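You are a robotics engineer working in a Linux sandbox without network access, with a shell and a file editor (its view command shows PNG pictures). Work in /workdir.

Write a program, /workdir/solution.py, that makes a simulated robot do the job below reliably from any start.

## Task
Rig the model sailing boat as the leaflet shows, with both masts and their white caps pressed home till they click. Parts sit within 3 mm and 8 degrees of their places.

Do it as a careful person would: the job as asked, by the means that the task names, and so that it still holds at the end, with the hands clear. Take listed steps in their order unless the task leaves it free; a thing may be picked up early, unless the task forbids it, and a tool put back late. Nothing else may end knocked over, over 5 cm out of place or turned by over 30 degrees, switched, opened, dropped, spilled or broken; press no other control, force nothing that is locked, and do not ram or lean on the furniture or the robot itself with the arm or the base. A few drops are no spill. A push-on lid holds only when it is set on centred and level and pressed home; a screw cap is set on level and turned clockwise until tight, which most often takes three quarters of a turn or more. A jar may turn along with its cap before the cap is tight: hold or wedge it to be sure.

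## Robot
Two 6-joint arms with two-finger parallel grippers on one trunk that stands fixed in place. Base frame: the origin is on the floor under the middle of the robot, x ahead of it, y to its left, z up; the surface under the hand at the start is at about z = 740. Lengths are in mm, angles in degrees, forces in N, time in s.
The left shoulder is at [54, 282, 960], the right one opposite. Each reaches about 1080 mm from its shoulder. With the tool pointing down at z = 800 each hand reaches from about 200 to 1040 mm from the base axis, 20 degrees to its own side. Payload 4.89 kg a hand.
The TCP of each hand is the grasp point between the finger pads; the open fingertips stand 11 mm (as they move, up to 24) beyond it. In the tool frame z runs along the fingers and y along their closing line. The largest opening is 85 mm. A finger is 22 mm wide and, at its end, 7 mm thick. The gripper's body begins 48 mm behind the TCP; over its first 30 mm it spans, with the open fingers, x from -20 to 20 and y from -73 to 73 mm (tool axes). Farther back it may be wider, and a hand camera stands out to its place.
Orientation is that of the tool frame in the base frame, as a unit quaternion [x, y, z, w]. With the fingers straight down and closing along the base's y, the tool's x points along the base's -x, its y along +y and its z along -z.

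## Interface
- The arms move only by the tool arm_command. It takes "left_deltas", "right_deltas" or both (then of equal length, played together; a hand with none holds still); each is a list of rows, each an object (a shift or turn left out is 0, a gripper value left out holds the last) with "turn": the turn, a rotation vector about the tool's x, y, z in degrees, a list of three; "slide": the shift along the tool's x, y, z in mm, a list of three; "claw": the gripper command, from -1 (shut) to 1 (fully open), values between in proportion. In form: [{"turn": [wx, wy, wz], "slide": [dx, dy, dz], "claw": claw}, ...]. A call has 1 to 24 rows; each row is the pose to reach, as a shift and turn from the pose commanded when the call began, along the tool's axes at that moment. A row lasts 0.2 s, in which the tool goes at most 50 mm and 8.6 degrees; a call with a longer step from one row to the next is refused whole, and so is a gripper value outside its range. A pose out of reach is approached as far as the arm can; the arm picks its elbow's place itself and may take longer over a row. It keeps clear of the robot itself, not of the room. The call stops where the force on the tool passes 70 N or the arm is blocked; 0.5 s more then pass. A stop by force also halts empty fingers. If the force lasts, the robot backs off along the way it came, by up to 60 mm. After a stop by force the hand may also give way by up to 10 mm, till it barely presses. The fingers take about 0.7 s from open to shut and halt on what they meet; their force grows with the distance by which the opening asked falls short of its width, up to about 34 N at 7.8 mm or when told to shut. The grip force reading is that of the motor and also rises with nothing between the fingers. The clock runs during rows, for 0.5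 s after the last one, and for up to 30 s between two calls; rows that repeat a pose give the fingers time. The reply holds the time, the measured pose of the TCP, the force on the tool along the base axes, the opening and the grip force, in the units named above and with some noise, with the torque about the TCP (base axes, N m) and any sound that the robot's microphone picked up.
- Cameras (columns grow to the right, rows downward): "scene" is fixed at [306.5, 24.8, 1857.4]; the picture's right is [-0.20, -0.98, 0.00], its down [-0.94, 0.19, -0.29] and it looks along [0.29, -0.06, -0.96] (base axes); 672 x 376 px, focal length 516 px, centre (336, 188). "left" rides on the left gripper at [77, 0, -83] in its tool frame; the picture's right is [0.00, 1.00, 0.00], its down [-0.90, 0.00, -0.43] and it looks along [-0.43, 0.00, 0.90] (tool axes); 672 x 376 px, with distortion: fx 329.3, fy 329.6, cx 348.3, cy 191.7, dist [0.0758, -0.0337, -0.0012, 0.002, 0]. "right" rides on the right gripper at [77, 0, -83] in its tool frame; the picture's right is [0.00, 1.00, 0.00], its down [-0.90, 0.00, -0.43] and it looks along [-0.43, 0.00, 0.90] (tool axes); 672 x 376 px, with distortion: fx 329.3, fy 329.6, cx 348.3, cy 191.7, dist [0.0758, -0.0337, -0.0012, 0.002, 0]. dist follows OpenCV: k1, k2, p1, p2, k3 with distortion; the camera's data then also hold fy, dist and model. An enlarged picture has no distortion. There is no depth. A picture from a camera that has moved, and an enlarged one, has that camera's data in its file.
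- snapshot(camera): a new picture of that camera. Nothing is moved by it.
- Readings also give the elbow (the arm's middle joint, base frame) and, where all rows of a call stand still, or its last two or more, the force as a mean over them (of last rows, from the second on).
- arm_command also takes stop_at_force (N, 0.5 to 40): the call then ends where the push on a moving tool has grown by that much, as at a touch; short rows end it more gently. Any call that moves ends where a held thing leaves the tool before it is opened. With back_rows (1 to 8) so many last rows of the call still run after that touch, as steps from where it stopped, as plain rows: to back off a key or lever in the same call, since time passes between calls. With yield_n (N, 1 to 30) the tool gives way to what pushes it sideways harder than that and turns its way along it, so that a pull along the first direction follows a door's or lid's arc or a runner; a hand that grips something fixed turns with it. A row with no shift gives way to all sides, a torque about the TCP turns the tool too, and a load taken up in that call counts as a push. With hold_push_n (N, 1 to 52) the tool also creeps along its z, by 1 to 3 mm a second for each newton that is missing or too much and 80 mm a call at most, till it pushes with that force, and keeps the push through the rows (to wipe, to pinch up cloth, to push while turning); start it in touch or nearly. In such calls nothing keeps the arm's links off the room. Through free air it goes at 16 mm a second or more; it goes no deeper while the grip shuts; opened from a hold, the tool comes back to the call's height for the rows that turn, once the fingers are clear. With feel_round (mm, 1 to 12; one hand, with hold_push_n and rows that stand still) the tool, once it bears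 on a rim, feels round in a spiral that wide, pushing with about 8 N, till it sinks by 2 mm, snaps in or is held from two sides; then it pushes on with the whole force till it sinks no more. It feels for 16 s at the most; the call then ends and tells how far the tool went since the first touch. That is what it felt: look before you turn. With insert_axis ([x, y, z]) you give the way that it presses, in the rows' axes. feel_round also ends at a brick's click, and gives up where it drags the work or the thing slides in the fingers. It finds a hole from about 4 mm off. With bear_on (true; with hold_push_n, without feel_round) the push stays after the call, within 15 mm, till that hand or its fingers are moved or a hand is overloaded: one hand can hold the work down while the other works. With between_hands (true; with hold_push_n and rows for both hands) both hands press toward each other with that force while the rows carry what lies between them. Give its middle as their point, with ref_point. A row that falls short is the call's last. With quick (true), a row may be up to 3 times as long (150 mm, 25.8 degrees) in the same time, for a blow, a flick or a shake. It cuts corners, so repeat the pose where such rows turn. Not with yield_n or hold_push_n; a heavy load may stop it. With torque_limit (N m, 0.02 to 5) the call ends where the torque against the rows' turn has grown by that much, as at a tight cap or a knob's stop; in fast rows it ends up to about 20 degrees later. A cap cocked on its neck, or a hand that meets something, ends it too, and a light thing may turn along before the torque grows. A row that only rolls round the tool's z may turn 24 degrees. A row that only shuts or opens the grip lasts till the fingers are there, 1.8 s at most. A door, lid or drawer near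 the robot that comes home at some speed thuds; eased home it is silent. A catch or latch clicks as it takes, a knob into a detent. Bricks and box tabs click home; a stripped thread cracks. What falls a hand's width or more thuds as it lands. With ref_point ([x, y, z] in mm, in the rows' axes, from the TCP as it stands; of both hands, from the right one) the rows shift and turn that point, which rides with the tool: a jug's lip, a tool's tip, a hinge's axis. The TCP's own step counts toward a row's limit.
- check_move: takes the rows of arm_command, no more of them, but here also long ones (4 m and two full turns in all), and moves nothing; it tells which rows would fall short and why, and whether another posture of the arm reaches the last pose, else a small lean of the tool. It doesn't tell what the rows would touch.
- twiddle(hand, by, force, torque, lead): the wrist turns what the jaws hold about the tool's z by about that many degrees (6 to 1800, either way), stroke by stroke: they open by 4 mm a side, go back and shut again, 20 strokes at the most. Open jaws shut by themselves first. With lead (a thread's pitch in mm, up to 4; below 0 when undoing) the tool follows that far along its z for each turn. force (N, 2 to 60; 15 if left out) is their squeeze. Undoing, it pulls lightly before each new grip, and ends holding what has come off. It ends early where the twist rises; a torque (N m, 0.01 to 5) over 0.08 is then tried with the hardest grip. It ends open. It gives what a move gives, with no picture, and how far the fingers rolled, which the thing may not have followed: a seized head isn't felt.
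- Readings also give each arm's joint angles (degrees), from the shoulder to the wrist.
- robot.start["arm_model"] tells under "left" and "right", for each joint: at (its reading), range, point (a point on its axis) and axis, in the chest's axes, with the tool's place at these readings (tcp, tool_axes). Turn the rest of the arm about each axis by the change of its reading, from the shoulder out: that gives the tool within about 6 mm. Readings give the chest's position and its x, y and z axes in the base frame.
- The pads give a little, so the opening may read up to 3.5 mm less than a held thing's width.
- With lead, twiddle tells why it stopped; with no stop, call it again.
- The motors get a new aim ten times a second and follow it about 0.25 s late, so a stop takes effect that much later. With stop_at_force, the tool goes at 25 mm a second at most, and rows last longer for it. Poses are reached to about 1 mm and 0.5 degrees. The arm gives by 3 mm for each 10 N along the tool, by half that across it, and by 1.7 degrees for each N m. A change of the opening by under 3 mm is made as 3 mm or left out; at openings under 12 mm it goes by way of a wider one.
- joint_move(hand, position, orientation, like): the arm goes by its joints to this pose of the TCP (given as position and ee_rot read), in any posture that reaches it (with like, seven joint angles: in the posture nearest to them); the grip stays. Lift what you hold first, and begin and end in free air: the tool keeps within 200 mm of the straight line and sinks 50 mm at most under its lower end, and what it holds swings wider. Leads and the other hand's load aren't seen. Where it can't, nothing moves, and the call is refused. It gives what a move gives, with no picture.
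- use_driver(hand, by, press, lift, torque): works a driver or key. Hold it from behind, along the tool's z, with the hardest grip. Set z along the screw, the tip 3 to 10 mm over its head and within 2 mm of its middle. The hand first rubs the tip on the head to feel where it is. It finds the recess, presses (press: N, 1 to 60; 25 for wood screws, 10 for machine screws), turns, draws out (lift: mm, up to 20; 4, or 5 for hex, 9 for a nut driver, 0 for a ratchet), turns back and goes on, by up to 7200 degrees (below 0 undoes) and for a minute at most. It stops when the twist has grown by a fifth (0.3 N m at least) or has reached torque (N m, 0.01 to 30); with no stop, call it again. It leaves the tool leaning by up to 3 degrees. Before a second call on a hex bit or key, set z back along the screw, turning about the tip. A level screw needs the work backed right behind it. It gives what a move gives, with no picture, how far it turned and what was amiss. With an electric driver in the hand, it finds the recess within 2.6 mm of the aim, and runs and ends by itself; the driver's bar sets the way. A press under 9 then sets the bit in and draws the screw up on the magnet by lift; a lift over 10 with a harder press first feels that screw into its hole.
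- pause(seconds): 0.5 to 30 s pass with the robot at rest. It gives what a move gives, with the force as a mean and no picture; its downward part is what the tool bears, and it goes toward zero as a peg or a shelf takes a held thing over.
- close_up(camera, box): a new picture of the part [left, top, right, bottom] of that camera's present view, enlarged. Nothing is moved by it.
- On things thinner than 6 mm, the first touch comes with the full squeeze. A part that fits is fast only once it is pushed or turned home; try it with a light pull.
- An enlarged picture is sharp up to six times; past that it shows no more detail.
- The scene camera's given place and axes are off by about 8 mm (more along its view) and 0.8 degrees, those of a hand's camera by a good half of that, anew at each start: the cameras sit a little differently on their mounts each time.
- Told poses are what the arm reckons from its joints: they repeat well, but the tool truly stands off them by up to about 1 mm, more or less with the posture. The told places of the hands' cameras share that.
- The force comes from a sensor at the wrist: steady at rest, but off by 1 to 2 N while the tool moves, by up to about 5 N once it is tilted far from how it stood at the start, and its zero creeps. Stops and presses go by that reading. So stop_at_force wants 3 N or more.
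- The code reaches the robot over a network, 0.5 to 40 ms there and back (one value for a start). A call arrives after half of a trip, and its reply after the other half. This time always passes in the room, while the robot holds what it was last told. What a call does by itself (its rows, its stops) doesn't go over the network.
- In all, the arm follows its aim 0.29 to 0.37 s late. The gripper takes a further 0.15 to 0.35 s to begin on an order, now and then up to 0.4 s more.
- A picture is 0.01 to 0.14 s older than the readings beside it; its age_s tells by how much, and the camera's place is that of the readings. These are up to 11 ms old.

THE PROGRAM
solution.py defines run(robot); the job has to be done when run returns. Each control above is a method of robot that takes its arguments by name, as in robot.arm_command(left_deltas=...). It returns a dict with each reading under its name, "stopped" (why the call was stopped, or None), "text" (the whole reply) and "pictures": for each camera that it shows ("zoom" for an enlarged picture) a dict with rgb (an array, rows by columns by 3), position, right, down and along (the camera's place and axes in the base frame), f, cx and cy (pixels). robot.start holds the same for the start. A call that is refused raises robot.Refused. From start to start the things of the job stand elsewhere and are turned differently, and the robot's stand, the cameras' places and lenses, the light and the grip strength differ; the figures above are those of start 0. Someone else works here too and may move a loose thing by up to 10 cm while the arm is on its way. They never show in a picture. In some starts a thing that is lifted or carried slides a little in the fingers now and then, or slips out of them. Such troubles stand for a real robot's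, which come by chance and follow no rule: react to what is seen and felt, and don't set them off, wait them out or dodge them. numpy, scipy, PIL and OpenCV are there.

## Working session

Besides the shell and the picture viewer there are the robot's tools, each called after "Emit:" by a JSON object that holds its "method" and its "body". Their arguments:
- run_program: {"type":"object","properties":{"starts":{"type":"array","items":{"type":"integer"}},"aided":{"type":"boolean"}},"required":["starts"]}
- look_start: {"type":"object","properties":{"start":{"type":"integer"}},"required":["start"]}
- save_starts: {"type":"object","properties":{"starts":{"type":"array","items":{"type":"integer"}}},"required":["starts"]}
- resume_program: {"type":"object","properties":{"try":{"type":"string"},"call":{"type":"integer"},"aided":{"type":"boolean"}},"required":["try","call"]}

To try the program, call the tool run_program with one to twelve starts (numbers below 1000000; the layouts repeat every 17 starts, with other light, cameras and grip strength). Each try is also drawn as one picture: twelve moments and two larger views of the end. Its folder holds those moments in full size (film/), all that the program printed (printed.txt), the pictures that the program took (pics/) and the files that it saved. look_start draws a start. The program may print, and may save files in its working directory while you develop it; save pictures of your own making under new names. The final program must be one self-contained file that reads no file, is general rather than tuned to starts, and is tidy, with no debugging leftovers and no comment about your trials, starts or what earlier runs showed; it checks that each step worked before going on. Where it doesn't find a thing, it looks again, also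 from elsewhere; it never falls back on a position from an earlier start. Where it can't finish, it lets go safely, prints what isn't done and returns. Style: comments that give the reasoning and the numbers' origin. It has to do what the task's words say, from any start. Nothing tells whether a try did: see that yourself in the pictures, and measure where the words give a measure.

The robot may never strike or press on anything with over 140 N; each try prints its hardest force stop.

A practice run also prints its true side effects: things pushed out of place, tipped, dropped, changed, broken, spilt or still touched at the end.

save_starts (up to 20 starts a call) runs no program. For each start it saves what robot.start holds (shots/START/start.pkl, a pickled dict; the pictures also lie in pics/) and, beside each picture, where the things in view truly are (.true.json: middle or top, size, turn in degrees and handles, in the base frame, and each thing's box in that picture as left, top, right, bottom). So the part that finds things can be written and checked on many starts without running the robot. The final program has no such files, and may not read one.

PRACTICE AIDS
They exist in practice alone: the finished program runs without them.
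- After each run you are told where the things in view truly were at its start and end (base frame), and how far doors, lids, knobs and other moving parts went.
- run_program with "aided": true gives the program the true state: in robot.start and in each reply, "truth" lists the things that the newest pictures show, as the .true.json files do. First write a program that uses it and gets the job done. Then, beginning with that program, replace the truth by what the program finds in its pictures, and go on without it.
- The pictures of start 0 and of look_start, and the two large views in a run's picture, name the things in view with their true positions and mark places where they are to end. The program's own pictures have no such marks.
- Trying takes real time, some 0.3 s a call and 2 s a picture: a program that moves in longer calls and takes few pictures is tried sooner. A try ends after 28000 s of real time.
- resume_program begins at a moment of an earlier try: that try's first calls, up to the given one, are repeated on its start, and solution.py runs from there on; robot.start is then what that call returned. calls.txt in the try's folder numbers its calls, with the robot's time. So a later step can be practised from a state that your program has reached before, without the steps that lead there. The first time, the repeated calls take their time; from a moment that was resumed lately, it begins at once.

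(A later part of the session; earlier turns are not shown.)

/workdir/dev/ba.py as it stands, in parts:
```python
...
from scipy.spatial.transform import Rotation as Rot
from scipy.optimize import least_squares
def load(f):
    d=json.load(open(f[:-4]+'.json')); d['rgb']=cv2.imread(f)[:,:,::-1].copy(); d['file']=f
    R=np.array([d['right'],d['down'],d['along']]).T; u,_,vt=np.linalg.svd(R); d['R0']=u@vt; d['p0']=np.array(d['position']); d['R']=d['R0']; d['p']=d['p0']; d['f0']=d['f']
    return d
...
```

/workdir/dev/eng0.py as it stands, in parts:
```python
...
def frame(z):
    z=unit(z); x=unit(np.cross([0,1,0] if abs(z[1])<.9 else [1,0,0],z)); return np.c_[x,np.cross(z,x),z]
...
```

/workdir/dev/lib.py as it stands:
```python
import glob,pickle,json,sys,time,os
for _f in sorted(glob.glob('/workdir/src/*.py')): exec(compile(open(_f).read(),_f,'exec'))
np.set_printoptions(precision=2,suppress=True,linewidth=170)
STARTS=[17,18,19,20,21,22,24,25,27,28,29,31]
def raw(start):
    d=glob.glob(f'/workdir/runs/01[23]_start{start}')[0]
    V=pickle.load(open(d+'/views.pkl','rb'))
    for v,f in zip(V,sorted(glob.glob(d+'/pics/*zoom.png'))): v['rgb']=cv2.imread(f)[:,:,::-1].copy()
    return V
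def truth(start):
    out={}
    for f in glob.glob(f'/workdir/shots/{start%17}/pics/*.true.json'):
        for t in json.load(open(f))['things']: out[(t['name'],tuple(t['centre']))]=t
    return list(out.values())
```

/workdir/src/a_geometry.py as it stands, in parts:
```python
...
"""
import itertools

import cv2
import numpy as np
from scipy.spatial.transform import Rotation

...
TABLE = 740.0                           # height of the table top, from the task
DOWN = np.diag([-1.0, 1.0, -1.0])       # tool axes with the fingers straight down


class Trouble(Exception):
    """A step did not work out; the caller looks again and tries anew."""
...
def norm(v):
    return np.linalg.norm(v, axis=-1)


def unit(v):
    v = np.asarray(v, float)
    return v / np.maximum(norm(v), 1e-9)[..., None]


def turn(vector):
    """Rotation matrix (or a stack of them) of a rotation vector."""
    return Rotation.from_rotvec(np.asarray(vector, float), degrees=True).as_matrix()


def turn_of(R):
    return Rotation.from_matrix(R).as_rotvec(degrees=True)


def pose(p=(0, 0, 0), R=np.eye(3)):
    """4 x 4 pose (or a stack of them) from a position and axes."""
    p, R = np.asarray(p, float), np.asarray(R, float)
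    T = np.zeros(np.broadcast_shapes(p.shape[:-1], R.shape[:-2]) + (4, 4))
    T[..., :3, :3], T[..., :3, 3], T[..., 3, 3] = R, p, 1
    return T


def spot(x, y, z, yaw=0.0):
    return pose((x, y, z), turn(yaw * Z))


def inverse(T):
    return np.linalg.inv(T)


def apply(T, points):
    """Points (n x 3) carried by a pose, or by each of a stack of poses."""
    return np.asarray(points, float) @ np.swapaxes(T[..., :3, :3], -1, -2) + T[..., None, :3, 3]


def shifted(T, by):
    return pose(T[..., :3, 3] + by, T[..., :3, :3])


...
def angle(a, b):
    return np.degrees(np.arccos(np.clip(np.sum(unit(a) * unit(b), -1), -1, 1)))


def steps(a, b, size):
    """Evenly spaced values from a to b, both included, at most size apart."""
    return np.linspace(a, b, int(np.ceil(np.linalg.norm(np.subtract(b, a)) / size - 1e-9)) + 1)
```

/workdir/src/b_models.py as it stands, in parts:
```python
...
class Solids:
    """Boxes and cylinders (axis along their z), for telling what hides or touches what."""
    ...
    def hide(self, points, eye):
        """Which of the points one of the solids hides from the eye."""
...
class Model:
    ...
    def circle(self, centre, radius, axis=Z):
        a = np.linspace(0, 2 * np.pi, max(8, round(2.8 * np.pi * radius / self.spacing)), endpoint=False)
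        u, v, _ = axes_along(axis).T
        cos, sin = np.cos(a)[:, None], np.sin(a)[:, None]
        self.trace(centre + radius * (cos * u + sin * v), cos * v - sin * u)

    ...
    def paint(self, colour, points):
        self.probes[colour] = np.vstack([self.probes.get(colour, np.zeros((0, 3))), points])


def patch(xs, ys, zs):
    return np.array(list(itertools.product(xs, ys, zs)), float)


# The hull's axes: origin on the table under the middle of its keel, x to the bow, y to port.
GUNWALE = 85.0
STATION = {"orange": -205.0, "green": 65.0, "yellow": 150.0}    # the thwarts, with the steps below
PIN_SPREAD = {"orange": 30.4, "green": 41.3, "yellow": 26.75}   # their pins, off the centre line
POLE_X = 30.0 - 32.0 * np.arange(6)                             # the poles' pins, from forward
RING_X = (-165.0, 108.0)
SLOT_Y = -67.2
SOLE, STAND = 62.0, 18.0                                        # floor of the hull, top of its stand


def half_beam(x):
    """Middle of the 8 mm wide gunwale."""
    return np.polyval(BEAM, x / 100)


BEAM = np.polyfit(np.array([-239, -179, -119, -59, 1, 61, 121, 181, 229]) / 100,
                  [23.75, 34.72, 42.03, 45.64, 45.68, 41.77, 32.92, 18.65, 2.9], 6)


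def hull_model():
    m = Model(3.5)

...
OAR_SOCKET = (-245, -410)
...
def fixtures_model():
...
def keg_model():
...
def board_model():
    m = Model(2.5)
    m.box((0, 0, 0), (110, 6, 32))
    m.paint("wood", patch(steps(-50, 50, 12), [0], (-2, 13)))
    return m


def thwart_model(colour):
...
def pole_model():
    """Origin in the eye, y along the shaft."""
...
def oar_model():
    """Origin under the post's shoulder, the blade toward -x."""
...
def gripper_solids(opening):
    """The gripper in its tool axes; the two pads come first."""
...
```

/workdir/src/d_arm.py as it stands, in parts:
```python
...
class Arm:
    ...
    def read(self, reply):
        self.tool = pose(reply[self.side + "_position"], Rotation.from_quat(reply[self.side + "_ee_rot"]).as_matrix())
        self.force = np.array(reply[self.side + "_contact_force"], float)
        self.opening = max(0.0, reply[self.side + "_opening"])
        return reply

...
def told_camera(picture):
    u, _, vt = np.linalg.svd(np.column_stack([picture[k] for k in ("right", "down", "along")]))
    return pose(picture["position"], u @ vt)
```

View /tmp/m.png

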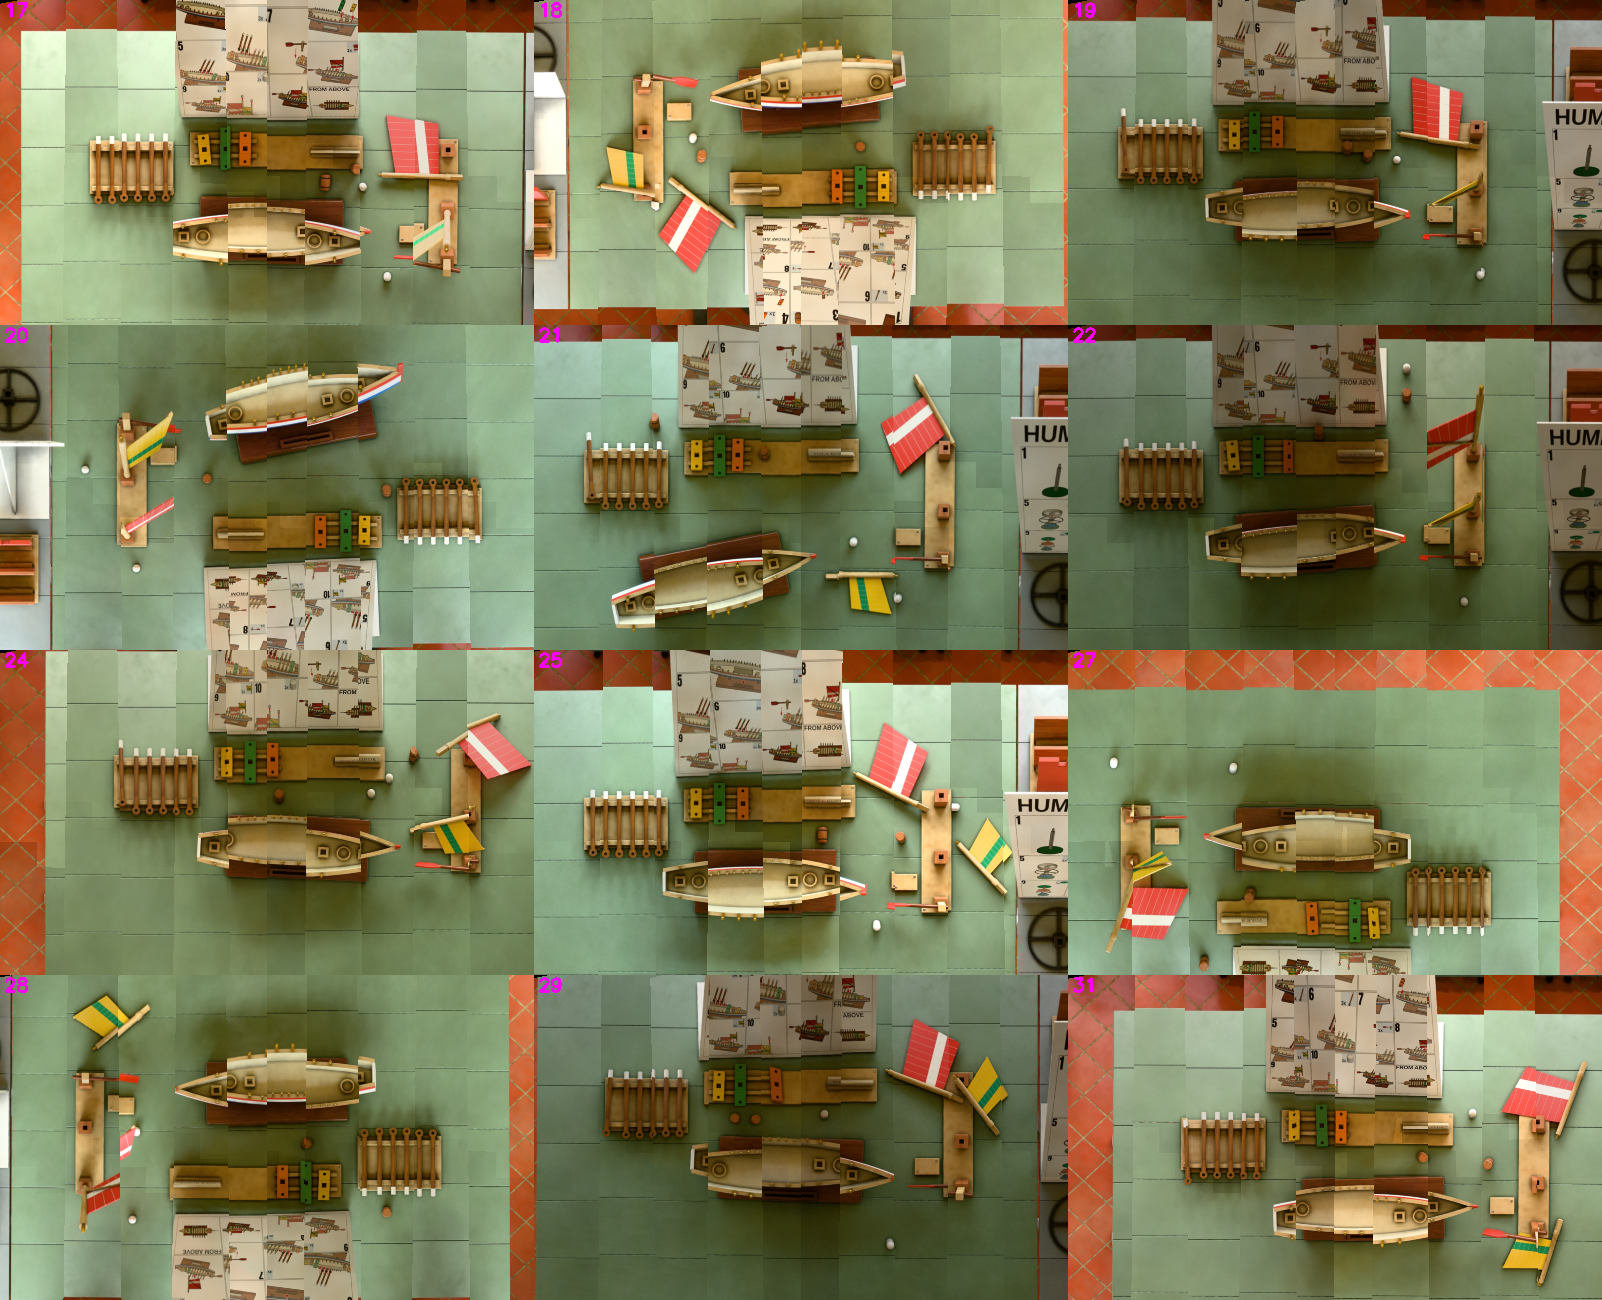

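```bash
cd /workdir && cat > src/c_vision.py <<'E'


# ---------------------------------------------------------------------------- vision

# Hue, saturation and brightness (against the table's) of each material, from shade to glare.
COLOURS = {
    "table": ((68, 170), (0.08, 0.60), (0.3, 3.0)),
    "wood": ((30, 52), (0.20, 0.85), (0.5, 3.0)),
    "dark": ((0, 32), (0.40, 1.00), (0.1, 0.8)),
    "brown": ((15, 33), (0.50, 1.00), (0.5, 1.4)),
    "white": ((-180, 540), (0.00, 0.22), (1.1, 4.0)),
    "red": ((-15, 12), (0.35, 1.00), (0.7, 4.0)),
    "yellow": ((41, 58), (0.65, 1.00), (0.9, 4.0)),
    "green": ((85, 170), (0.65, 1.00), (0.3, 2.0)),
    "orange": ((18, 33), (0.80, 1.00), (0.9, 3.0)),
}


def within(values, limits, soft):
    """1 between the limits, falling to 0 at the given distance outside them."""
    return np.clip(np.minimum(values - limits[0], limits[1] - values) / soft + 1, 0, 1)


def sample(image, uv):
    """Bilinear samples at pixel places (a x b x 2); zero outside the picture."""
    return cv2.remap(image, uv.astype(np.float32), None, cv2.INTER_LINEAR)


class View:
    """An enlarged (so undistorted) picture of a hand camera."""

    def __init__(self, picture, arm):
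        self.arm, self.told, self.tool = arm, told_camera(picture), arm.tool
        self.rgb, self.f = np.asarray(picture["rgb"], np.uint8), picture["f"]
        self.centre = np.array([picture["cx"], picture["cy"]]) - 0.5    # to whole pixels' middles
        self.size = np.array(self.rgb.shape[1::-1])
        self.gripper = gripper_solids(arm.opening)[:-2].at(arm.tool)    # without the camera itself
        self.gripper.halves += 1.5
        self.layers = {}

    @property
    def camera(self):
        return self.told @ self.arm.camera_error

    @property
    def eye(self):
        return self.camera[:3, 3]

    def project(self, points):
        camera = self.camera
        q = (points - camera[:3, 3]) @ camera[:3, :3]
        depth = np.maximum(q[..., 2], 1.0)
        return q[..., :2] * (self.f / depth)[..., None] + self.centre, depth

    def rays(self, uv):
        return np.column_stack([(uv - self.centre) / self.f, np.ones(len(uv))]) @ self.camera[:3, :3].T

    def inside(self, uv, margin=4):
        return ((uv > margin) & (uv < self.size - margin)).all(-1)

    def smooth(self):
        """The picture on a square-root scale, so that edges in the shade count like lit ones."""
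        if "smooth" not in self.layers:
            self.layers["smooth"] = cv2.GaussianBlur(np.sqrt(self.rgb.astype(np.float32) + 8) * 20, (0, 0), 0.8)
        return self.layers["smooth"]

    def layer(self, name, level):
        """A colour's likeness, or the edges' directions, blurred and shrunk by 2 ** level (1 or more)."""
        if (name, level) not in self.layers:
            if level > 1:
                found = cv2.pyrDown(self.layer(name, level - 1)) * (1.6 if name == "edges" else 1)
            else:
                found = self.edge_field() if name == "edges" else self.likeness(name)
            self.layers[name, level] = found
        return self.layers[name, level]

    def likeness(self, colour):
        hue, saturation, value = cv2.split(cv2.cvtColor(cv2.pyrDown(self.rgb).astype(np.float32), cv2.COLOR_RGB2HSV))
        hue[hue > 270] -= 360
        table = (hue > 68) & (hue < 170)
        value /= np.percentile(value[table], 70) if table.mean() > 0.05 else np.median(value) + 1
        hues, saturations, values = COLOURS[colour]
        return (within(hue, hues, 7) * within(saturation, saturations, 0.15) * within(value, values, 0.3)).astype(np.float32)

    def edge_field(self):
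        """Thin edges as vectors at twice their normal's angle, so that dark-light and light-dark agree."""
        gx, gy = (cv2.Sobel(self.smooth(), -1, *d, scale=1 / 8) for d in ((1, 0), (0, 1)))
        field = np.dstack([(gx * gx - gy * gy).sum(2), 2 * (gx * gy).sum(2)])
        power = norm(field) + 1e-6
        normal = np.arctan2(field[..., 1], field[..., 0]) / 2
        step = np.dstack([np.cos(normal), np.sin(normal)])
        grid = np.indices(self.size, np.float32).T
        crest = (power >= sample(power, grid + step)) & (power > sample(power, grid - step))
        return cv2.GaussianBlur(cv2.pyrDown(field * (4 * crest / (power + 40))[..., None]).astype(np.float32), (0, 0), 0.6)

    def look_up(self, name, uv, blur):
        level = int(np.clip(round(np.log2(blur)), 1, 4))
        return sample(self.layer(name, level), uv / 2 ** level)

    def snap(self, uv, normals, reach):
        """The edge nearest to each pixel place along its normal: offset (px) and a weight of 0 to 1."""
        s = np.arange(-int(2 * reach) - 3, int(2 * reach) + 4)
        line, aside = uv[:, None] + s[:, None] * normals[:, None], normals[:, None, ::-1] * (1, -1)
        left, middle, right = (sample(self.smooth(), line + k * aside) for k in (-1.2, 0, 1.2))
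        profile = (left + middle + right) / 3
        slope, skew = norm(profile[:, 2:] - profile[:, :-2]) / 2, norm(right - left)[:, 2:-2] / 2.4
        before, at, after, s = slope[:, :-2], slope[:, 1:-1], slope[:, 2:], s[2:-2]
        # A crest counts if it is stronger than the grain and runs within 35 degrees of the model's edge.
        weight = ((at >= before) & (at > after) & (at > 2.5) & (skew < 0.7 * at)) * at / (at + 8)
        best = np.arange(len(uv)), np.argmax(weight * np.exp(-0.5 * (s / reach) ** 2), 1)
        bend = np.minimum(before[best] - 2 * at[best] + after[best], -1e-6)
        return s[best[1]] + np.clip((before[best] - after[best]) / (2 * bend), -0.5, 0.5), weight[best]


def outline(edges, T, eye):
    """Edge samples in the base frame with their tangents, as seen from the eye; T may be a stack."""
    points, tangents = apply(T, edges[:, :3]), edges[:, 3:6] @ np.swapaxes(T[..., :3, :3], -1, -2)
    return points + edges[:, 6:] * unit(np.cross(tangents, points - eye)), tangents


def in_sight(model, T, view, others):
    points, tangents = outline(model.edges, T, view.eye)
    seen = view.inside(view.project(points)[0]) & (angle(tangents, points - view.eye) % 160 > 20)
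    for solids in (view.gripper, model.solids.at(T), others):
        seen[seen] = ~solids.hide(points[seen], view.eye)
    return seen


Fit = collections.namedtuple("Fit", "pose support seen weight")


def refine(model, T, views, others=Solids(), trust=(6, 6, 6, 10, 10, 10), about=None, reach=(2.5, 1.5, 1, 0.6, 0.4)):
    """Pull a model's edges onto the pictures' edges by robust least squares.

    trust is how far the first pose may be off (mm, degrees) along and round the axes of the frame
    about.  The Fit gives the share of the edges in sight that were met, how many samples were in
    sight, and the inverse covariance of the pose's shift and turn in that frame.
    """
    about = pose(apply(T, model.middle[None])[0]) if about is None else about
    prior, moved, sight = np.diag(1 / np.square(np.array(trust, float))), np.zeros(6), {}
    for stage, span in enumerate(reach):
        weight, pull, met, count = prior.copy(), -prior @ moved, 0.0, 0
        for view in views:
            if stage in (0, 2):
                sight[view] = model.edges[in_sight(model, T, view, others)]
            if len(sight[view]) < 4:
                continue
            points, tangents = outline(sight[view], T, view.eye)
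            uv, depth = view.project(points)
            normals = unit(view.project(points + 0.1 * tangents)[0] - uv)[:, ::-1] * (-1, 1)
            pixel = depth.mean() / view.f
            offset, strength = view.snap(uv, normals, max(1.2, span / pixel))
            error = offset * depth / view.f
            # How the edge moves along its normal for each millimetre that the point moves.
            slope = np.column_stack([normals, -np.sum(normals * (uv - view.centre), 1) / view.f])
            slope = slope @ view.camera[:3, :3].T @ about[:3, :3]
            J = np.hstack([slope, np.radians(np.cross(apply(inverse(about), points), slope))])
            w = strength / (1 + (error / max(0.6 * span, pixel)) ** 2) ** 2 / (0.1 + pixel ** 2)
            weight += J.T @ (J * w[:, None])
            pull += J.T @ (w * error)
            met += np.sum((strength > 0) * np.exp(-0.5 * (error / (0.25 + 0.7 * pixel)) ** 2))
            count += len(error)
        step = np.linalg.solve(weight, pull)
        moved += step
        T = about @ pose(step[:3], turn(step[3:])) @ inverse(about) @ T
    return Fit(T, met / (count + 8), count, weight)


def rate(model, poses, views, blur, masks):
    """How well each of many poses agrees with the pictures, blurred by so many millimetres."""
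    sums, counts = np.zeros((2, len(poses))), np.zeros((2, len(poses)))
    middles = apply(poses, model.middle[None])[:, 0]
    for view in views:
        uv, depth = view.project(middles)
        near = view.inside(uv, -0.7 * model.radius * view.f / depth[:, None]) & (depth > 30)
        if not near.any():
            continue
        T, pixels = poses[near], blur * view.f / np.median(depth[near])

        def usable(uv, depth):
            return sample(masks[view], uv / 4) > depth - 14

        for colour, probes in model.probes.items():
            uv, depth = view.project(apply(T, probes))
            ok = usable(uv, depth)
            sums[0, near] += (ok * view.look_up(colour, uv, pixels)).sum(1)
            counts[0, near] += ok.sum(1)
        edges, facing = model.sketch
        way = np.einsum("ni,nij->nj", view.eye - middles[near], T[:, :3, :3])
        points, tangents = outline(edges, T, view.eye)
        uv, depth = view.project(points)
        dx, dy = np.moveaxis(unit(view.project(points + 0.5 * tangents)[0] - uv), -1, 0)
        ok = usable(uv, depth) & facing[np.argmax(way @ COMPASS.T, 1)]
        field = view.look_up("edges", uv, pixels)
        sums[1, near] += (ok * np.clip(field[..., 0] * (dy * dy - dx * dx) - field[..., 1] * 2 * dx * dy, -0.2, 0.8)).sum(1)
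        counts[1, near] += ok.sum(1)
    # A pose of which little is in sight earns little.
    colours, edges = sums / (counts + [[0.3 * sum(map(len, model.probes.values()))], [0.2 * len(model.sketch[0])]])
    return colours + 2 * edges


def depth_mask(view, known):
    """Quarter-size picture of how far the view reaches before the fingers or a known thing stop it."""
    reach = np.full(view.size[::-1] // 4 + 1, 5e3, np.float32)
    uv, depth = view.project(known)
    ok = view.inside(uv, 0)
    np.minimum.at(reach, tuple(np.round(uv[ok] / 4).astype(int).T[::-1]), depth[ok])
    gap = int(np.clip(1.2 * view.f / np.median(depth[ok]), 1, 12)) + 1 if ok.any() else 1
    reach = cv2.morphologyEx(reach, cv2.MORPH_OPEN, np.ones((gap + 1, gap + 1), np.uint8))
    for corners in view.gripper[:10].corners():
        cv2.fillConvexPoly(reach, cv2.convexHull((view.project(corners)[0] / 4).astype(np.int32)), 0.0)
    return reach


def distinct(model, poses, scores, count, apart):
    """The best poses, leaving out those that put the model about where a better one does."""
    order, kept = np.argsort(-scores)[:3000], []
    marks = apply(poses[order], model.marks)
    while len(order) and len(kept) < count:
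        kept.append(order[0])
        far = norm(marks - marks[0]).mean(1) > apart
        order, marks = order[far], marks[far]
    return poses[kept]


def search(model, seeds, views, known, flat=False, start=8.0, keep=40):
    """Improve rough poses by random trial at ever less blur; flat keeps their height and tilt."""
    masks = {view: depth_mask(view, known) for view in views}

    def score(poses, blur):
        sunk = np.maximum(TABLE - 2 - apply(poses, model.marks)[..., 2].min(1), 0)
        return rate(model, poses, views, blur, masks) - 0.03 * sunk

    poses = distinct(model, seeds, np.concatenate([score(part, start) for part in np.array_split(seeds, len(seeds) // 2000 + 1)]), keep, start)
    for stage, blur in enumerate(np.geomspace(start, 1.2, 14)):
        twist = RANDOM.normal(size=(len(poses), 40, 6)) * RANDOM.random((len(poses), 40, 1)) * 1.3 * blur
        twist[..., 3:] *= np.degrees(1 / model.arms)
        twist[:, 0] = 0
        if flat:
            twist[..., 2:5] = 0
        nudges = pose(twist[..., :3], turn(twist[..., 3:].reshape(-1, 3)).reshape(-1, 40, 3, 3))
        trials = poses[:, None] @ pose(model.middle) @ nudges @ pose(-model.middle)
        scores = score(trials.reshape(-1, 4, 4), blur).reshape(-1, 40)
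        poses = distinct(model, trials[np.arange(len(poses)), scores.argmax(1)], scores.max(1), max(6, int(keep * 0.85 ** stage)), blur)
    return poses, score(poses, 1.2)
E
python - <<'E'
s=open('/workdir/src/a_geometry.py').read()
s=s.replace("import itertools\n","import collections\nimport functools\nimport itertools\n")
s=s.replace("""# tool axes with the fingers straight down
""","""# tool axes with the fingers straight down
RANDOM = np.random.default_rng(0)
""")
open('/workdir/src/a_geometry.py','w').write(s)
s=open('/workdir/src/b_models.py').read()
s=s.replace('''        self.probes[colour] = np.vstack([self.probes.get(colour, np.zeros((0, 3))), points])
''','''        self.probes[colour] = np.vstack([self.probes.get(colour, np.zeros((0, 3))), points])

    @functools.cached_property
    def marks(self):
        """The model's outermost points."""
        return self.skin[np.unique(np.argmax(self.skin @ COMPASS.T, 0))]

    @functools.cached_property
    def middle(self):
        return (self.skin.min(0) + self.skin.max(0)) / 2

    @functools.cached_property
    def radius(self):
        return norm(self.marks - self.middle).max()

    @functools.cached_property
    def arms(self):
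        """How far a typical edge lies from each axis through the middle."""
        squares = np.mean((self.edges[:, :3] - self.middle) ** 2, 0)
        return np.sqrt(squares.sum() - squares)

    @functools.cached_property
    def sketch(self):
        """A hundred or so of the edge samples, and which of them show from each COMPASS direction."""
        edges = RANDOM.permutation(self.edges)[:int(50 + self.radius / 2)]
        eyes = self.middle + 500 * COMPASS
        return edges, np.array([~self.solids.hide(outline(edges, np.eye(4), eye)[0], eye) for eye in eyes])
''')
s=s.replace('''    return np.array(list(itertools.product(xs, ys, zs)), float)
''','''    return np.array(list(itertools.product(xs, ys, zs)), float)


COMPASS = unit([v for v in patch(*[range(-2, 3)] * 3) if abs(v).max() == 2])   # 98 directions all round
''')
open('/workdir/src/b_models.py','w').write(s)
E
cat >> dev/lib.py <<'E'
class FakeArm:
    def __init__(s,side): s.side=side; s.camera_error=np.eye(4)
def views_of(start,cal=True):
    arms={s:FakeArm(s) for s in('left','right')}; out=[]
    for v in raw(start):
        a=arms[v['side']]; a.tool=v['tool']; a.opening=v['opening']; w=View(v,a); w.kind=v['kind']; out.append(w)
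    if cal:
        c=pickle.load(open(f'/tmp/cal{start}.pkl','rb'))
        for s in arms: arms[s].camera_error=c[s]
    return arms,out
def overlay(view,items,others=None):
    im=view.rgb[:,:,::-1].copy()
    for m,T in items:
        e=m.edges[in_sight(m,T,view,others or Solids())]
        for u in view.project(outline(e,T,view.eye)[0])[0]: cv2.circle(im,tuple((u*16).astype(int)),14,(255,0,255),-1,cv2.LINE_AA,4)
    return im
def show(ims,cols=2,scale=1,out='/tmp/m.png'):
    ims=list(ims)
    while len(ims)%cols: ims.append(ims[0]*0)
    cv2.imwrite(out,cv2.resize(np.vstack([np.hstack(ims[i:i+cols]) for i in range(0,len(ims),cols)]),None,fx=scale,fy=scale,interpolation=cv2.INTER_AREA))
def brief(T): return f'{T[:3,3].round(1)} yaw {np.degrees(np.arctan2(T[1,0],T[0,0])):.1f} tilt {angle(T[:3,2],Z):.1f}'
E
cat > dev/t1.py <<'E'
from lib import *
H,F=hull_model(),fixtures_model(); print(len(H.edges),len(H.skin),len(H.solids.rounds),len(F.edges))
for s in STARTS:
    arms,V=views_of(s,False); S=[v for v in V if v.kind=='survey']; t=time.time()
    for m in (H,F):
        g=patch(steps(400,1000,25),steps(-350,350,25),steps(0,350,10)); seeds=pose(np.c_[g[:,:2],0*g[:,0]+TABLE],turn(g[:,2:]*Z))
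        P,sc=search(m,seeds,S,np.zeros((0,3)),True,14,20)
        print(s,brief(P[0]),sc[:6],'%.1fs'%(time.time()-t))
    print('   truth',[(t['centre'],t['yaw']) for t in truth(s) if 'hull' in t['name'] or 'board' in t['name']])
E
cd dev && timeout 550 python t1.py
```

```text
1222 13778 93 1484
17 [579.9 -13.4 740. ] yaw -91.9 tilt 0.0 [1.23 1.09 1.04 1.03 0.96 0.86] 9.6s
17 [ 533.6 -289.9  740. ] yaw -14.3 tilt 0.0 [0.87 0.84 0.82 0.79 0.78 0.76] 32.9s
   truth [([575.0, -16.0, 790.0], -90.0), ([765.0, -165.0, 764.0], -90.0)]
18 [896.4 -23.6 740. ] yaw 93.6 tilt 0.0 [1.13 1.06 0.94 0.93 0.8  0.8 ] 9.3s
18 [681.2 -34.1 740. ] yaw -179.4 tilt 0.0 [1.29 0.9  0.84 0.84 0.81 0.76] 32.6s
   truth [([908.0, -16.0, 790.0], 94.0), ([685.0, 115.0, 764.0], 90.0)]
19 [633.6  66.6 740. ] yaw -90.2 tilt 0.0 [1.24 1.11 1.07 1.05 1.04 1.01] 9.7s
19 [588.   81.8 740. ] yaw 176.6 tilt 0.0 [0.86 0.85 0.84 0.82 0.81 0.8 ] 32.6s
   truth [([627.0, 67.0, 790.0], -88.0), ([815.0, -65.0, 764.0], -90.0)]
20 [918.2 -82.  740. ] yaw -79.3 tilt 0.0 [1.33 1.07 1.02 0.98 0.86 0.73] 8.6s
20 [635.4 -75.8 740. ] yaw -180.0 tilt 0.0 [1.3  1.01 0.88 0.78 0.78 0.75] 30.2s
   truth [([916.0, -92.0, 790.0], -80.0), ([635.0, 65.0, 764.0], 90.0)]
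21 [533.7 209.4 740. ] yaw -78.5 tilt 0.0 [1.63 1.12 1.04 1.03 1.   0.98] 8.6s
21 [798.4  74.2 740. ] yaw 2.6 tilt 0.0 [1.01 0.9  0.88 0.81 0.8  0.76] 29.6s
   truth [([527.0, 206.0, 790.0], -79.0), ([815.0, -65.0, 764.0], -90.0)]
22 [616.4  66.3 740. ] yaw -86.2 tilt 0.0 [1.28 1.12 0.98 0.94 0.92 0.83] 8.5s
22 [818.3  81.1 740. ] yaw 0.3 tilt 0.0 [1.09 0.8  0.77 0.75 0.74 0.72] 30.2s
   truth [([610.0, 68.0, 790.0], -86.0), ([815.0, -65.0, 764.0], -90.0)]
24 [661.4 -73.8 740. ] yaw -92.6 tilt 0.0 [1.54 1.16 1.08 1.08 1.05 0.96] 8.1s
24 [623.9 -76.6 740. ] yaw 179.8 tilt 0.0 [0.91 0.91 0.89 0.89 0.85 0.85] 29.7s
   truth [([657.0, -71.0, 790.0], -93.0), ([865.0, -215.0, 764.0], -90.0)]
25 [579.   85.2 740. ] yaw -90.0 tilt 0.0 [1.58 1.16 1.1  1.09 1.08 1.02] 8.7s
25 [763.2  76.4 740. ] yaw 0.2 tilt 0.0 [1.41 0.88 0.82 0.81 0.81 0.8 ] 30.4s
   truth [([575.0, 84.0, 790.0], -90.0), ([765.0, -65.0, 764.0], -90.0)]
27 [672.   68.3 740. ] yaw 89.9 tilt 0.0 [1.56 1.23 1.21 1.17 1.05 1.05] 8.8s
27 [689.3 338.4 740. ] yaw 172.0 tilt 0.0 [0.97 0.95 0.93 0.91 0.89 0.89] 29.5s
   truth [([675.0, 66.0, 790.0], 90.0), ([485.0, 215.0, 764.0], 90.0)]
28 [847.6 -23.  740. ] yaw 91.8 tilt 0.0 [1.33 1.1  0.96 0.94 0.91 0.9 ] 8.3s
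28 [632.6  24.3 740. ] yaw -179.8 tilt 0.0 [1.27 0.84 0.83 0.82 0.81 0.79] 31.7s
   truth [([856.0, -25.0, 790.0], 91.0), ([635.0, 165.0, 764.0], 90.0)]
29 [668.3  26.3 740. ] yaw -92.0 tilt 0.0 [1.48 1.17 1.07 1.04 1.01 0.97] 8.4s
29 [867.5  23.2 740. ] yaw 0.0 tilt 0.0 [1.2  0.91 0.82 0.81 0.79 0.78] 29.4s
   truth [([662.0, 24.0, 790.0], -92.0), ([865.0, -115.0, 764.0], -90.0)]
31 [575.  -91.2 740. ] yaw -89.2 tilt 0.0 [1.51 1.16 1.12 1.11 0.99] 8.9s
31 [766.8 -76.8 740. ] yaw -0.4 tilt 0.0 [1.43 0.92 0.89 0.87 0.86 0.84] 29.9s
   truth [([568.0, -91.0, 790.0], -89.0), ([765.0, -215.0, 764.0], -90.0)]
```

```bash
cd /workdir && python - <<'E'
s=open('/workdir/src/a_geometry.py').read()
s=s.replace("from scipy.spatial.transform","from scipy.optimize import least_squares\nfrom scipy.spatial.transform")
s=s.replace('''def spot(''','''def nudge(twist):
    """Pose of a shift and a rotation vector, six numbers in all."""
    return pose(twist[:3], turn(twist[3:]))


def twist_of(T):
    return np.concatenate([T[:3, 3], turn_of(T[:3, :3])])


def spot(''')
open('/workdir/src/a_geometry.py','w').write(s)
s=open('/workdir/src/c_vision.py').read()
s=s.replace("about @ pose(step[:3], turn(step[3:])) @","about @ nudge(step) @")
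s+='''

def calibrate(arm, model, T, views):
    """Correct a hand camera's told place so that views from all round agree on a thing standing at T."""
    about = pose(apply(T, model.middle[None])[0])
    for reach in ((3, 2, 1, 0.6), (1, 0.6, 0.4)):
        fits = []
        for view in views:
            first = T
            if reach[0] > 1:        # the told place may be 10 mm off, more than edges can be paired across
                seeds = shifted(T, patch(*[steps(-12, 12, 3)] * 2, [0]))
                first = search(model, seeds, [view], np.zeros((0, 3)), start=4, keep=8)[0][0]
            fit = refine(model, first, [view], trust=(8, 8, 8, 1.5, 1.5, 1.5), about=about, reach=reach)
            # The arm's own errors add some 0.4 mm and 0.08 degrees to each view.
            spread = inverse(fit.weight) + np.diag(np.repeat([0.4, 0.08], 3) ** 2)
            if fit.support > 0.3:
                fits.append((view.camera, fit.pose, np.linalg.cholesky(inverse(spread)).T))
        if len(fits) < 3:
            raise Trouble(f"the {arm.side} camera could not be calibrated")

        def misfit(x):
            true = about @ nudge(x[6:]) @ inverse(about) @ T
            rows = [weight @ twist_of(inverse(about) @ camera @ nudge(x[:6]) @ inverse(camera) @ seen @ inverse(true) @ about)
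                    for camera, seen, weight in fits]
            level = [(true[2, 3] - TABLE) / 1.0, true[0, 2] / 0.003, true[1, 2] / 0.003]
            return np.concatenate(rows + [level, twist_of(arm.camera_error @ nudge(x[:6])) / np.repeat([6, 0.6], 3)])

        x = least_squares(misfit, np.zeros(12), loss="soft_l1", f_scale=2).x
        arm.camera_error = arm.camera_error @ nudge(x[:6])
        T = about @ nudge(x[6:]) @ inverse(about) @ T
    return T
'''
open('/workdir/src/c_vision.py','w').write(s)
E
cat > dev/t2.py <<'E'
from lib import *
H=hull_model()
for s in STARTS[int(sys.argv[1])::2]:
    arms,V=views_of(s,False); t=time.time()
    h=[t for t in truth(s) if 'hull' in t['name']][0]; T=spot(*h['centre'][:2],TABLE,h['yaw'])@spot(0,7,0)
    out={}
    for side,a in arms.items():
        C=[v for v in V if v.kind=='calib' and v.arm is a]
        T1=calibrate(a,H,T,C); out[side]=a.camera_error; out['hull']=T1
        f=[refine(H,T1,[v],trust=(2,2,2,.3,.3,.3),reach=(1,.6,.4)) for v in C]
        print(s,side[0],twist_of(a.camera_error),twist_of(inverse(T)@T1),'sup',np.array([x.support for x in f]),'d',np.array([norm(twist_of(inverse(spot(0,0,80))@inverse(T1)@x.pose@spot(0,0,80))[:3]) for x in f]))
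    pickle.dump(out,open(f'/tmp/cal{s}.pkl','wb'))
print(time.time()-t)
E
cd dev && export OMP_NUM_THREADS=1 && (python t2.py 0 > /tmp/a & python t2.py 1 > /tmp/b; wait; cat /tmp/a /tmp/b)
```

```text
17 l [-6.26  1.45  8.42  0.   -0.19  0.14] [-2.55 -0.73  0.35  0.08  0.05 -0.12] sup [0.75 0.83 0.81 0.81 0.82] d [0.98 0.21 0.36 0.4  0.14]
17 r [-1.42 -5.61 11.19 -0.24  0.28 -0.32] [-1.18 -1.72  0.42 -0.04  0.02 -0.13] sup [0.81 0.83 0.82 0.8  0.82] d [0.04 0.15 0.3  0.28 0.13]
19 l [ 1.61  3.95  3.75  0.85 -0.31 -0.22] [-4.02 -2.77 -2.46 -1.65  0.39 -0.5 ] sup [0.4  0.38 0.39 0.38 0.35] d [1.05 0.26 0.74 0.29 0.6 ]
19 r [-1.76  3.08  0.11  0.11 -0.08 -0.21] [-1.39 -2.81 -0.01  0.    0.03 -0.46] sup [0.78 0.79 0.83 0.8  0.79] d [0.08 0.26 0.42 0.36 0.35]
21 l [-0.34  2.13 -0.01  0.33 -0.13 -0.17] [-1.9  -1.87  0.41 -0.03 -0.08  0.38] sup [0.74 0.8  0.81 0.77 0.8 ] d [0.44 0.28 0.37 0.21 0.26]
21 r [ 1.65  2.02  8.22 -0.37  0.18 -0.66] [-0.92 -1.67  0.41  0.19 -0.05  0.72] sup [0.76 0.73 0.77 0.72 0.73] d [0.21 0.19 0.35 0.31 0.51]
24 l [ 2.09 -2.89 -1.74  0.18  0.27  0.07] [-0.83 -0.04  0.1   0.1   0.04 -0.11] sup [0.8  0.71 0.79 0.77 0.79] d [0.22 0.25 0.2  0.43 0.23]
24 r [-0.49  3.45  2.67  0.08  0.17  0.19] [-1.69 -2.67  0.44 -0.09  0.16 -0.29] sup [0.81 0.83 0.81 0.82 0.77] d [0.41 0.14 1.15 0.63 0.1 ]
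27 l [-1.12  0.53  4.85 -0.13 -0.12 -0.03] [-0.15 -3.06  0.34  0.18 -0.02  0.09] sup [0.78 0.83 0.8  0.81 0.81] d [0.21 0.27 0.9  0.7  0.23]
27 r [-1.35  1.54  6.35 -0.01  0.06 -0.05] [-0.4  -2.45  0.73  0.01 -0.15  0.08] sup [0.86 0.8  0.82 0.84 0.85] d [0.25 0.38 0.39 0.25 0.32]
29 l [ 0.4   0.02  1.48 -0.23 -0.29 -0.47] [-0.66 -2.8   0.46  0.16 -0.04 -0.12] sup [0.78 0.84 0.8  0.81 0.82] d [0.24 0.22 0.17 0.27 0.14]
29 r [ 1.26  0.61  5.96 -0.1   0.2  -0.21] [-1.68 -1.9   0.21  0.08  0.01  0.1 ] sup [0.8  0.78 0.86 0.84 0.81] d [0.19 0.21 0.21 0.08 0.24]
1.8902206420898438
18 l [ 4.17 -2.99  3.23  0.52  0.29  0.35] [-3.05 -1.56  0.19 -0.02  0.03 -0.11] sup [0.8  0.77 0.77 0.81 0.77] d [0.42 0.19 0.39 0.28 0.43]
18 r [-1.16 -3.7   3.22 -0.01 -0.1   0.31] [-1.11 -2.37  0.54 -0.2  -0.05 -0.25] sup [0.77 0.75 0.82 0.79 0.8 ] d [0.25 0.24 0.26 0.26 0.39]
20 l [ 1.98 -2.55  0.1  -0.3   0.38 -0.05] [-0.23 -2.72 -0.03  0.3   0.06  0.62] sup [0.73 0.81 0.8  0.8  0.73] d [1.01 0.09 0.3  0.54 0.29]
20 r [-1.14 -3.47 -6.59  0.15  0.14  0.51] [-2.8  -2.22  0.01  0.07  0.22  0.39] sup [0.84 0.8  0.83 0.84 0.77] d [0.41 0.42 0.63 0.74 0.71]
22 l [-2.33 -0.21  2.56  0.42 -0.08  0.43] [-0.43 -2.36  0.86  0.1  -0.01 -0.5 ] sup [0.75 0.83 0.81 0.78 0.79] d [0.12 0.18 0.26 0.32 0.09]
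22 r [ 3.49 -1.93 -6.07  0.2   0.17 -0.12] [-1.81 -2.03  0.58  0.13 -0.02 -0.43] sup [0.77 0.72 0.81 0.81 0.77] d [0.23 0.56 0.21 0.03 0.39]
25 l [ 1.76  3.36 -0.86  0.2   0.11  0.2 ] [ 0.37 -0.74  0.01  0.   -0.03 -0.1 ] sup [0.74 0.82 0.79 0.8  0.81] d [0.81 0.34 0.38 0.65 0.18]
25 r [ 0.24 -1.3   1.64  0.21  0.28  0.09] [ 0.33 -1.48 -0.05  0.03 -0.04 -0.24] sup [0.78 0.75 0.82 0.81 0.8 ] d [0.16 0.37 0.11 0.17 0.22]
28 l [ 4.15  4.59 -2.42  0.39 -0.02 -0.2 ] [-0.61 -1.54  0.32 -0.15 -0.13 -0.47] sup [0.71 0.73 0.74 0.73 0.76] d [0.14 0.41 0.26 0.53 0.09]
28 r [-1.82  0.17  2.78  0.33 -0.01  0.26] [-0.22 -2.54  0.23 -0.07 -0.07 -0.39] sup [0.84 0.78 0.81 0.86 0.79] d [0.23 0.2  0.44 0.5  0.36]
31 l [ 0.2  -2.58 -2.19  0.27 -0.46 -0.08] [-3.12 -1.67  0.54 -0.06  0.07  0.28] sup [0.82 0.84 0.84 0.83 0.85] d [0.16 0.22 0.44 0.42 0.41]
31 r [ 2.41  1.05 -1.48 -0.15 -0.21 -0.22] [-1.53 -2.72  0.15 -0.12  0.05  0.24] sup [0.84 0.8  0.82 0.81 0.79] d [0.3  0.29 0.35 0.13 0.15]
1.9803111553192139
```

```bash
cd /workdir && python - <<'E'
s=open('/workdir/src/c_vision.py').read()
old=s[s.index("            first = T\n"):s.index("            # The arm's own errors")]
new='''            firsts = [T]
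            if reach[0] > 1:        # the told place may be 15 mm off, more than edges can be paired across
                seeds = shifted(T, patch(*[steps(-15, 15, 3)] * 2, (-10, 0, 10)))
                firsts = search(model, seeds, [view], np.zeros((0, 3)), start=4, keep=16)[0][:5]
            fit = max((refine(model, first, [view], trust=(8, 8, 8, 3, 3, 3), about=about, reach=reach)
                       for first in firsts), key=lambda fit: fit.support)
'''
s=s.replace(old,new).replace("if fit.support > 0.3:","if fit.support > 0.55:")
open('/workdir/src/c_vision.py','w').write(s)
E
cat > dev/t3.py <<'E'
from lib import *
H,F=hull_model(),fixtures_model(); stats=collections.defaultdict(list)
M=dict(pole=pole_model(),keg=keg_model(),oar=oar_model(),board=board_model(),**{c:thwart_model(c) for c in STATION})
for s in STARTS:
    arms,V=views_of(s); S=[v for v in V if v.kind=='survey']; c=pickle.load(open(f'/tmp/cal{s}.pkl','rb'))
    tr=truth(s); b=[t for t in tr if 'board' in t['name']][0]
    K=spot(*b['centre'][:2],TABLE,b['yaw']+90)@spot(0,140,0); f=refine(F,K,S,H.solids.at(c['hull'])); K=f.pose; c['kit']=K; pickle.dump(c,open(f'/tmp/cal{s}.pkl','wb'))
    items=[('hull',H,c['hull']),('kit',F,K)]; sup=[f.support]
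    for n,T in [('pole',spot(-118,329,23.5,-90)),('oar',spot(*OAR_SOCKET,40,-90)),('board',spot(0,-140,24,90)),('orange',spot(0,64,21.4,90)),('green',spot(0,120,21.4,90)),('yellow',spot(0,176,21.4,90))]:
        f=refine(M[n],K@T,S,F.solids.at(K)); sup.append(f.support)
        if f.support>.5: items.append((n,M[n],f.pose))
    for t in tr:
        if 'keg' in t['name'] and t['tilt']<5: items.append(('keg',M['keg'],spot(*t['centre'])))
    print(s,brief(K),np.array(sup))
    for v in V:
        hue,sat,val=cv2.split(cv2.cvtColor(v.rgb.astype(np.float32),cv2.COLOR_RGB2HSV)); hue[hue>270]-=360
        tb=(hue>68)&(hue<170); val/=np.percentile(val[tb],70) if tb.mean()>.05 else np.median(val)
        for n,m,T in items:
            for col,p in m.probes.items():
                uv=v.project(apply(T,p))[0]; uv=uv[v.inside(uv)].astype(int)
                stats[n,col]+=[(hue[y,x],sat[y,x],val[y,x]) for x,y in uv]
for k,x in stats.items(): print(k,len(x),*[np.percentile(np.array(x)[:,i],[5,20,50,80,95]).round(2 if i else 0) for i in range(3)])
E
cd dev && export OMP_NUM_THREADS=1 && (python t2.py 0 > /tmp/a & python t2.py 1 > /tmp/b; wait; grep -h "^19" /tmp/a /tmp/b); python t3.py
```

```text
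17 [765.5 -24.4 740.7] yaw -0.1 tilt 0.3 [0.53 0.85 0.73 0.9  0.14 0.74 0.32]
18 [684.6 -26.  741.4] yaw -180.0 tilt 0.4 [0.36 0.57 0.6  0.71 0.46 0.49 0.62]
19 [815.   74.4 737.7] yaw -0.1 tilt 0.4 [0.47 0.74 0.78 0.68 0.64 0.52 0.17]
20 [634.9 -76.  740.2] yaw -180.0 tilt 0.1 [0.54 0.85 0.58 0.59 0.25 0.77 0.23]
21 [815.3  74.9 740.6] yaw 0.1 tilt 0.2 [0.56 0.85 0.74 0.87 0.17 0.81 0.81]
22 [814.6  75.2 741. ] yaw 0.1 tilt 0.3 [0.57 0.86 0.74 0.82 0.41 0.22 0.35]
24 [865.  -74.3 740.6] yaw -0.1 tilt 0.2 [0.4  0.82 0.6  0.82 0.75 0.71 0.65]
25 [765.4  73.9 740.2] yaw 0.0 tilt 0.1 [0.61 0.81 0.79 0.85 0.77 0.78 0.84]
27 [485.7  75.6 740.6] yaw -180.0 tilt 0.3 [0.54 0.89 0.79 0.75 0.14 0.8  0.2 ]
28 [635.3  24.9 741.1] yaw -179.9 tilt 0.4 [0.53 0.85 0.57 0.69 0.69 0.7  0.14]
29 [864.5  25.8 740.5] yaw 0.1 tilt 0.4 [0.56 0.82 0.78 0.76 0.17 0.77 0.18]
31 [765.  -74.8 739.6] yaw -0.1 tilt 0.0 [0.55 0.76 0.75 0.9  0.61 0.19 0.66]
('hull', 'wood') 7618 [37. 39. 41. 44. 48.] [0.29 0.4  0.6  0.81 0.96] [0.43 0.74 1.05 1.41 1.63]
('hull', 'dark') 3245 [14. 25. 29. 41. 48.] [0.24 0.51 0.91 0.97 1.  ] [0.11 0.5  0.69 1.3  1.72]
('hull', 'table') 2327 [40. 57. 64. 76. 91.] [0.25 0.36 0.57 0.74 0.88] [0.43 0.55 0.68 0.96 1.53]
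('kit', 'wood') 3490 [27. 34. 37. 40. 68.] [0.44 0.56 0.8  0.93 1.  ] [0.45 0.66 0.93 1.26 1.61]
('kit', 'table') 2302 [ 37.  57.  70.  90. 107.] [0.19 0.25 0.47 0.77 0.93] [0.37 0.55 0.72 0.99 1.26]
('pole', 'brown') 994 [27. 29. 31. 33. 34.] [0.58 0.76 0.83 0.89 0.95] [0.57 0.67 0.76 0.89 1.03]
('pole', 'white') 216 [ 30.  38.  45.  79. 149.] [0.02 0.04 0.1  0.14 0.2 ] [1.04 1.19 1.34 1.49 1.6 ]
('oar', 'red') 569 [ 5.  6. 10. 13. 15.] [0.55 0.66 0.81 0.94 0.98] [1.05 1.36 1.63 1.9  2.3 ]
('oar', 'wood') 242 [26. 35. 38. 40. 43.] [0.25 0.37 0.48 0.63 0.81] [0.75 1.22 1.48 1.65 1.85]
('oar', 'dark') 270 [16. 19. 23. 26. 33.] [0.46 0.62 0.8  0.9  0.98] [0.59 0.67 0.81 1.07 1.32]
('board', 'wood') 840 [34. 37. 39. 41. 44.] [0.29 0.37 0.45 0.58 0.73] [0.63 0.88 1.14 1.44 1.68]
('green', 'green') 995 [ 88.  91.  95. 101. 107.] [0.67 0.75 0.82 0.89 0.95] [0.34 0.46 0.61 0.78 0.97]
('keg', 'brown') 3179 [23. 25. 28. 30. 34.] [0.61 0.77 0.91 0.98 1.  ] [0.27 0.52 0.84 1.17 1.38]
('yellow', 'yellow') 357 [37. 39. 41. 44. 45.] [0.53 0.83 0.96 0.98 1.  ] [0.77 1.   1.37 1.68 1.84]
('orange', 'orange') 558 [26. 26. 27. 28. 29.] [0.94 0.96 0.98 0.99 1.  ] [0.8  0.92 1.22 1.39 1.55]Traceback (most recent call last):
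  File "/workdir/dev/t2.py", line 9, in <module>
    T1=calibrate(a,H,T,C); out[side]=a.camera_error; out['hull']=T1
  File "/workdir/src/c_vision.py", line 265, in calibrate
    raise Trouble(f"the {arm.side} camera could not be calibrated")
lib.Trouble: the left camera could not be calibrated
```

```bash
cd /workdir/dev && cat > t4.py <<'E'
from lib import *
H=hull_model(); s=19
arms,V=views_of(s); c=pickle.load(open(f'/tmp/cal{s}.pkl','rb')); a=arms['left']; a.camera_error=np.eye(4); ims=[]
for v in V:
    if v.kind=='calib' and v.arm is a:
        seeds=shifted(c['hull'],patch(*[steps(-15,15,3)]*2,(-10,0,10)))
        P,sc=search(H,seeds,[v],np.zeros((0,3)),start=4,keep=16)
        f=[refine(H,p,[v],trust=(8,8,8,3,3,3),reach=(3,2,1,.6)) for p in P[:5]]
        print(sc[:5],[round(x.support,2) for x in f],twist_of(inverse(c['hull'])@f[0].pose))
        ims.append(overlay(v,[(H,f[0].pose)]))
show(ims[:4],2)
E
python t4.py
```

```text
[1.   0.98 0.94 0.93] [np.float64(0.44), np.float64(0.42), np.float64(0.43), np.float64(0.43)] [ 0.7  -3.8   1.25 -0.84 -0.23  0.23]
[1.22 1.19 1.19 1.18 1.17] [np.float64(0.44), np.float64(0.42), np.float64(0.44), np.float64(0.41), np.float64(0.4)] [-9.81 -3.14 20.92 -5.52 -1.27 -0.64]
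[0.91 0.89 0.88 0.88 0.85] [np.float64(0.43), np.float64(0.44), np.float64(0.33), np.float64(0.43), np.float64(0.35)] [-0.55 -0.49 -0.1  -0.31 -1.27 -1.04]
[1.18 1.15 1.15 1.14 1.14] [np.float64(0.4), np.float64(0.47), np.float64(0.4), np.float64(0.46), np.float64(0.37)] [ 6.25  3.58  4.56 -0.34  1.19  0.63]
[1.07 1.07 1.01 1.01 1.  ] [np.float64(0.39), np.float64(0.38), np.float64(0.37), np.float64(0.36), np.float64(0.38)] [-4.87  2.84  9.45 -4.11  1.47 -1.  ]
```

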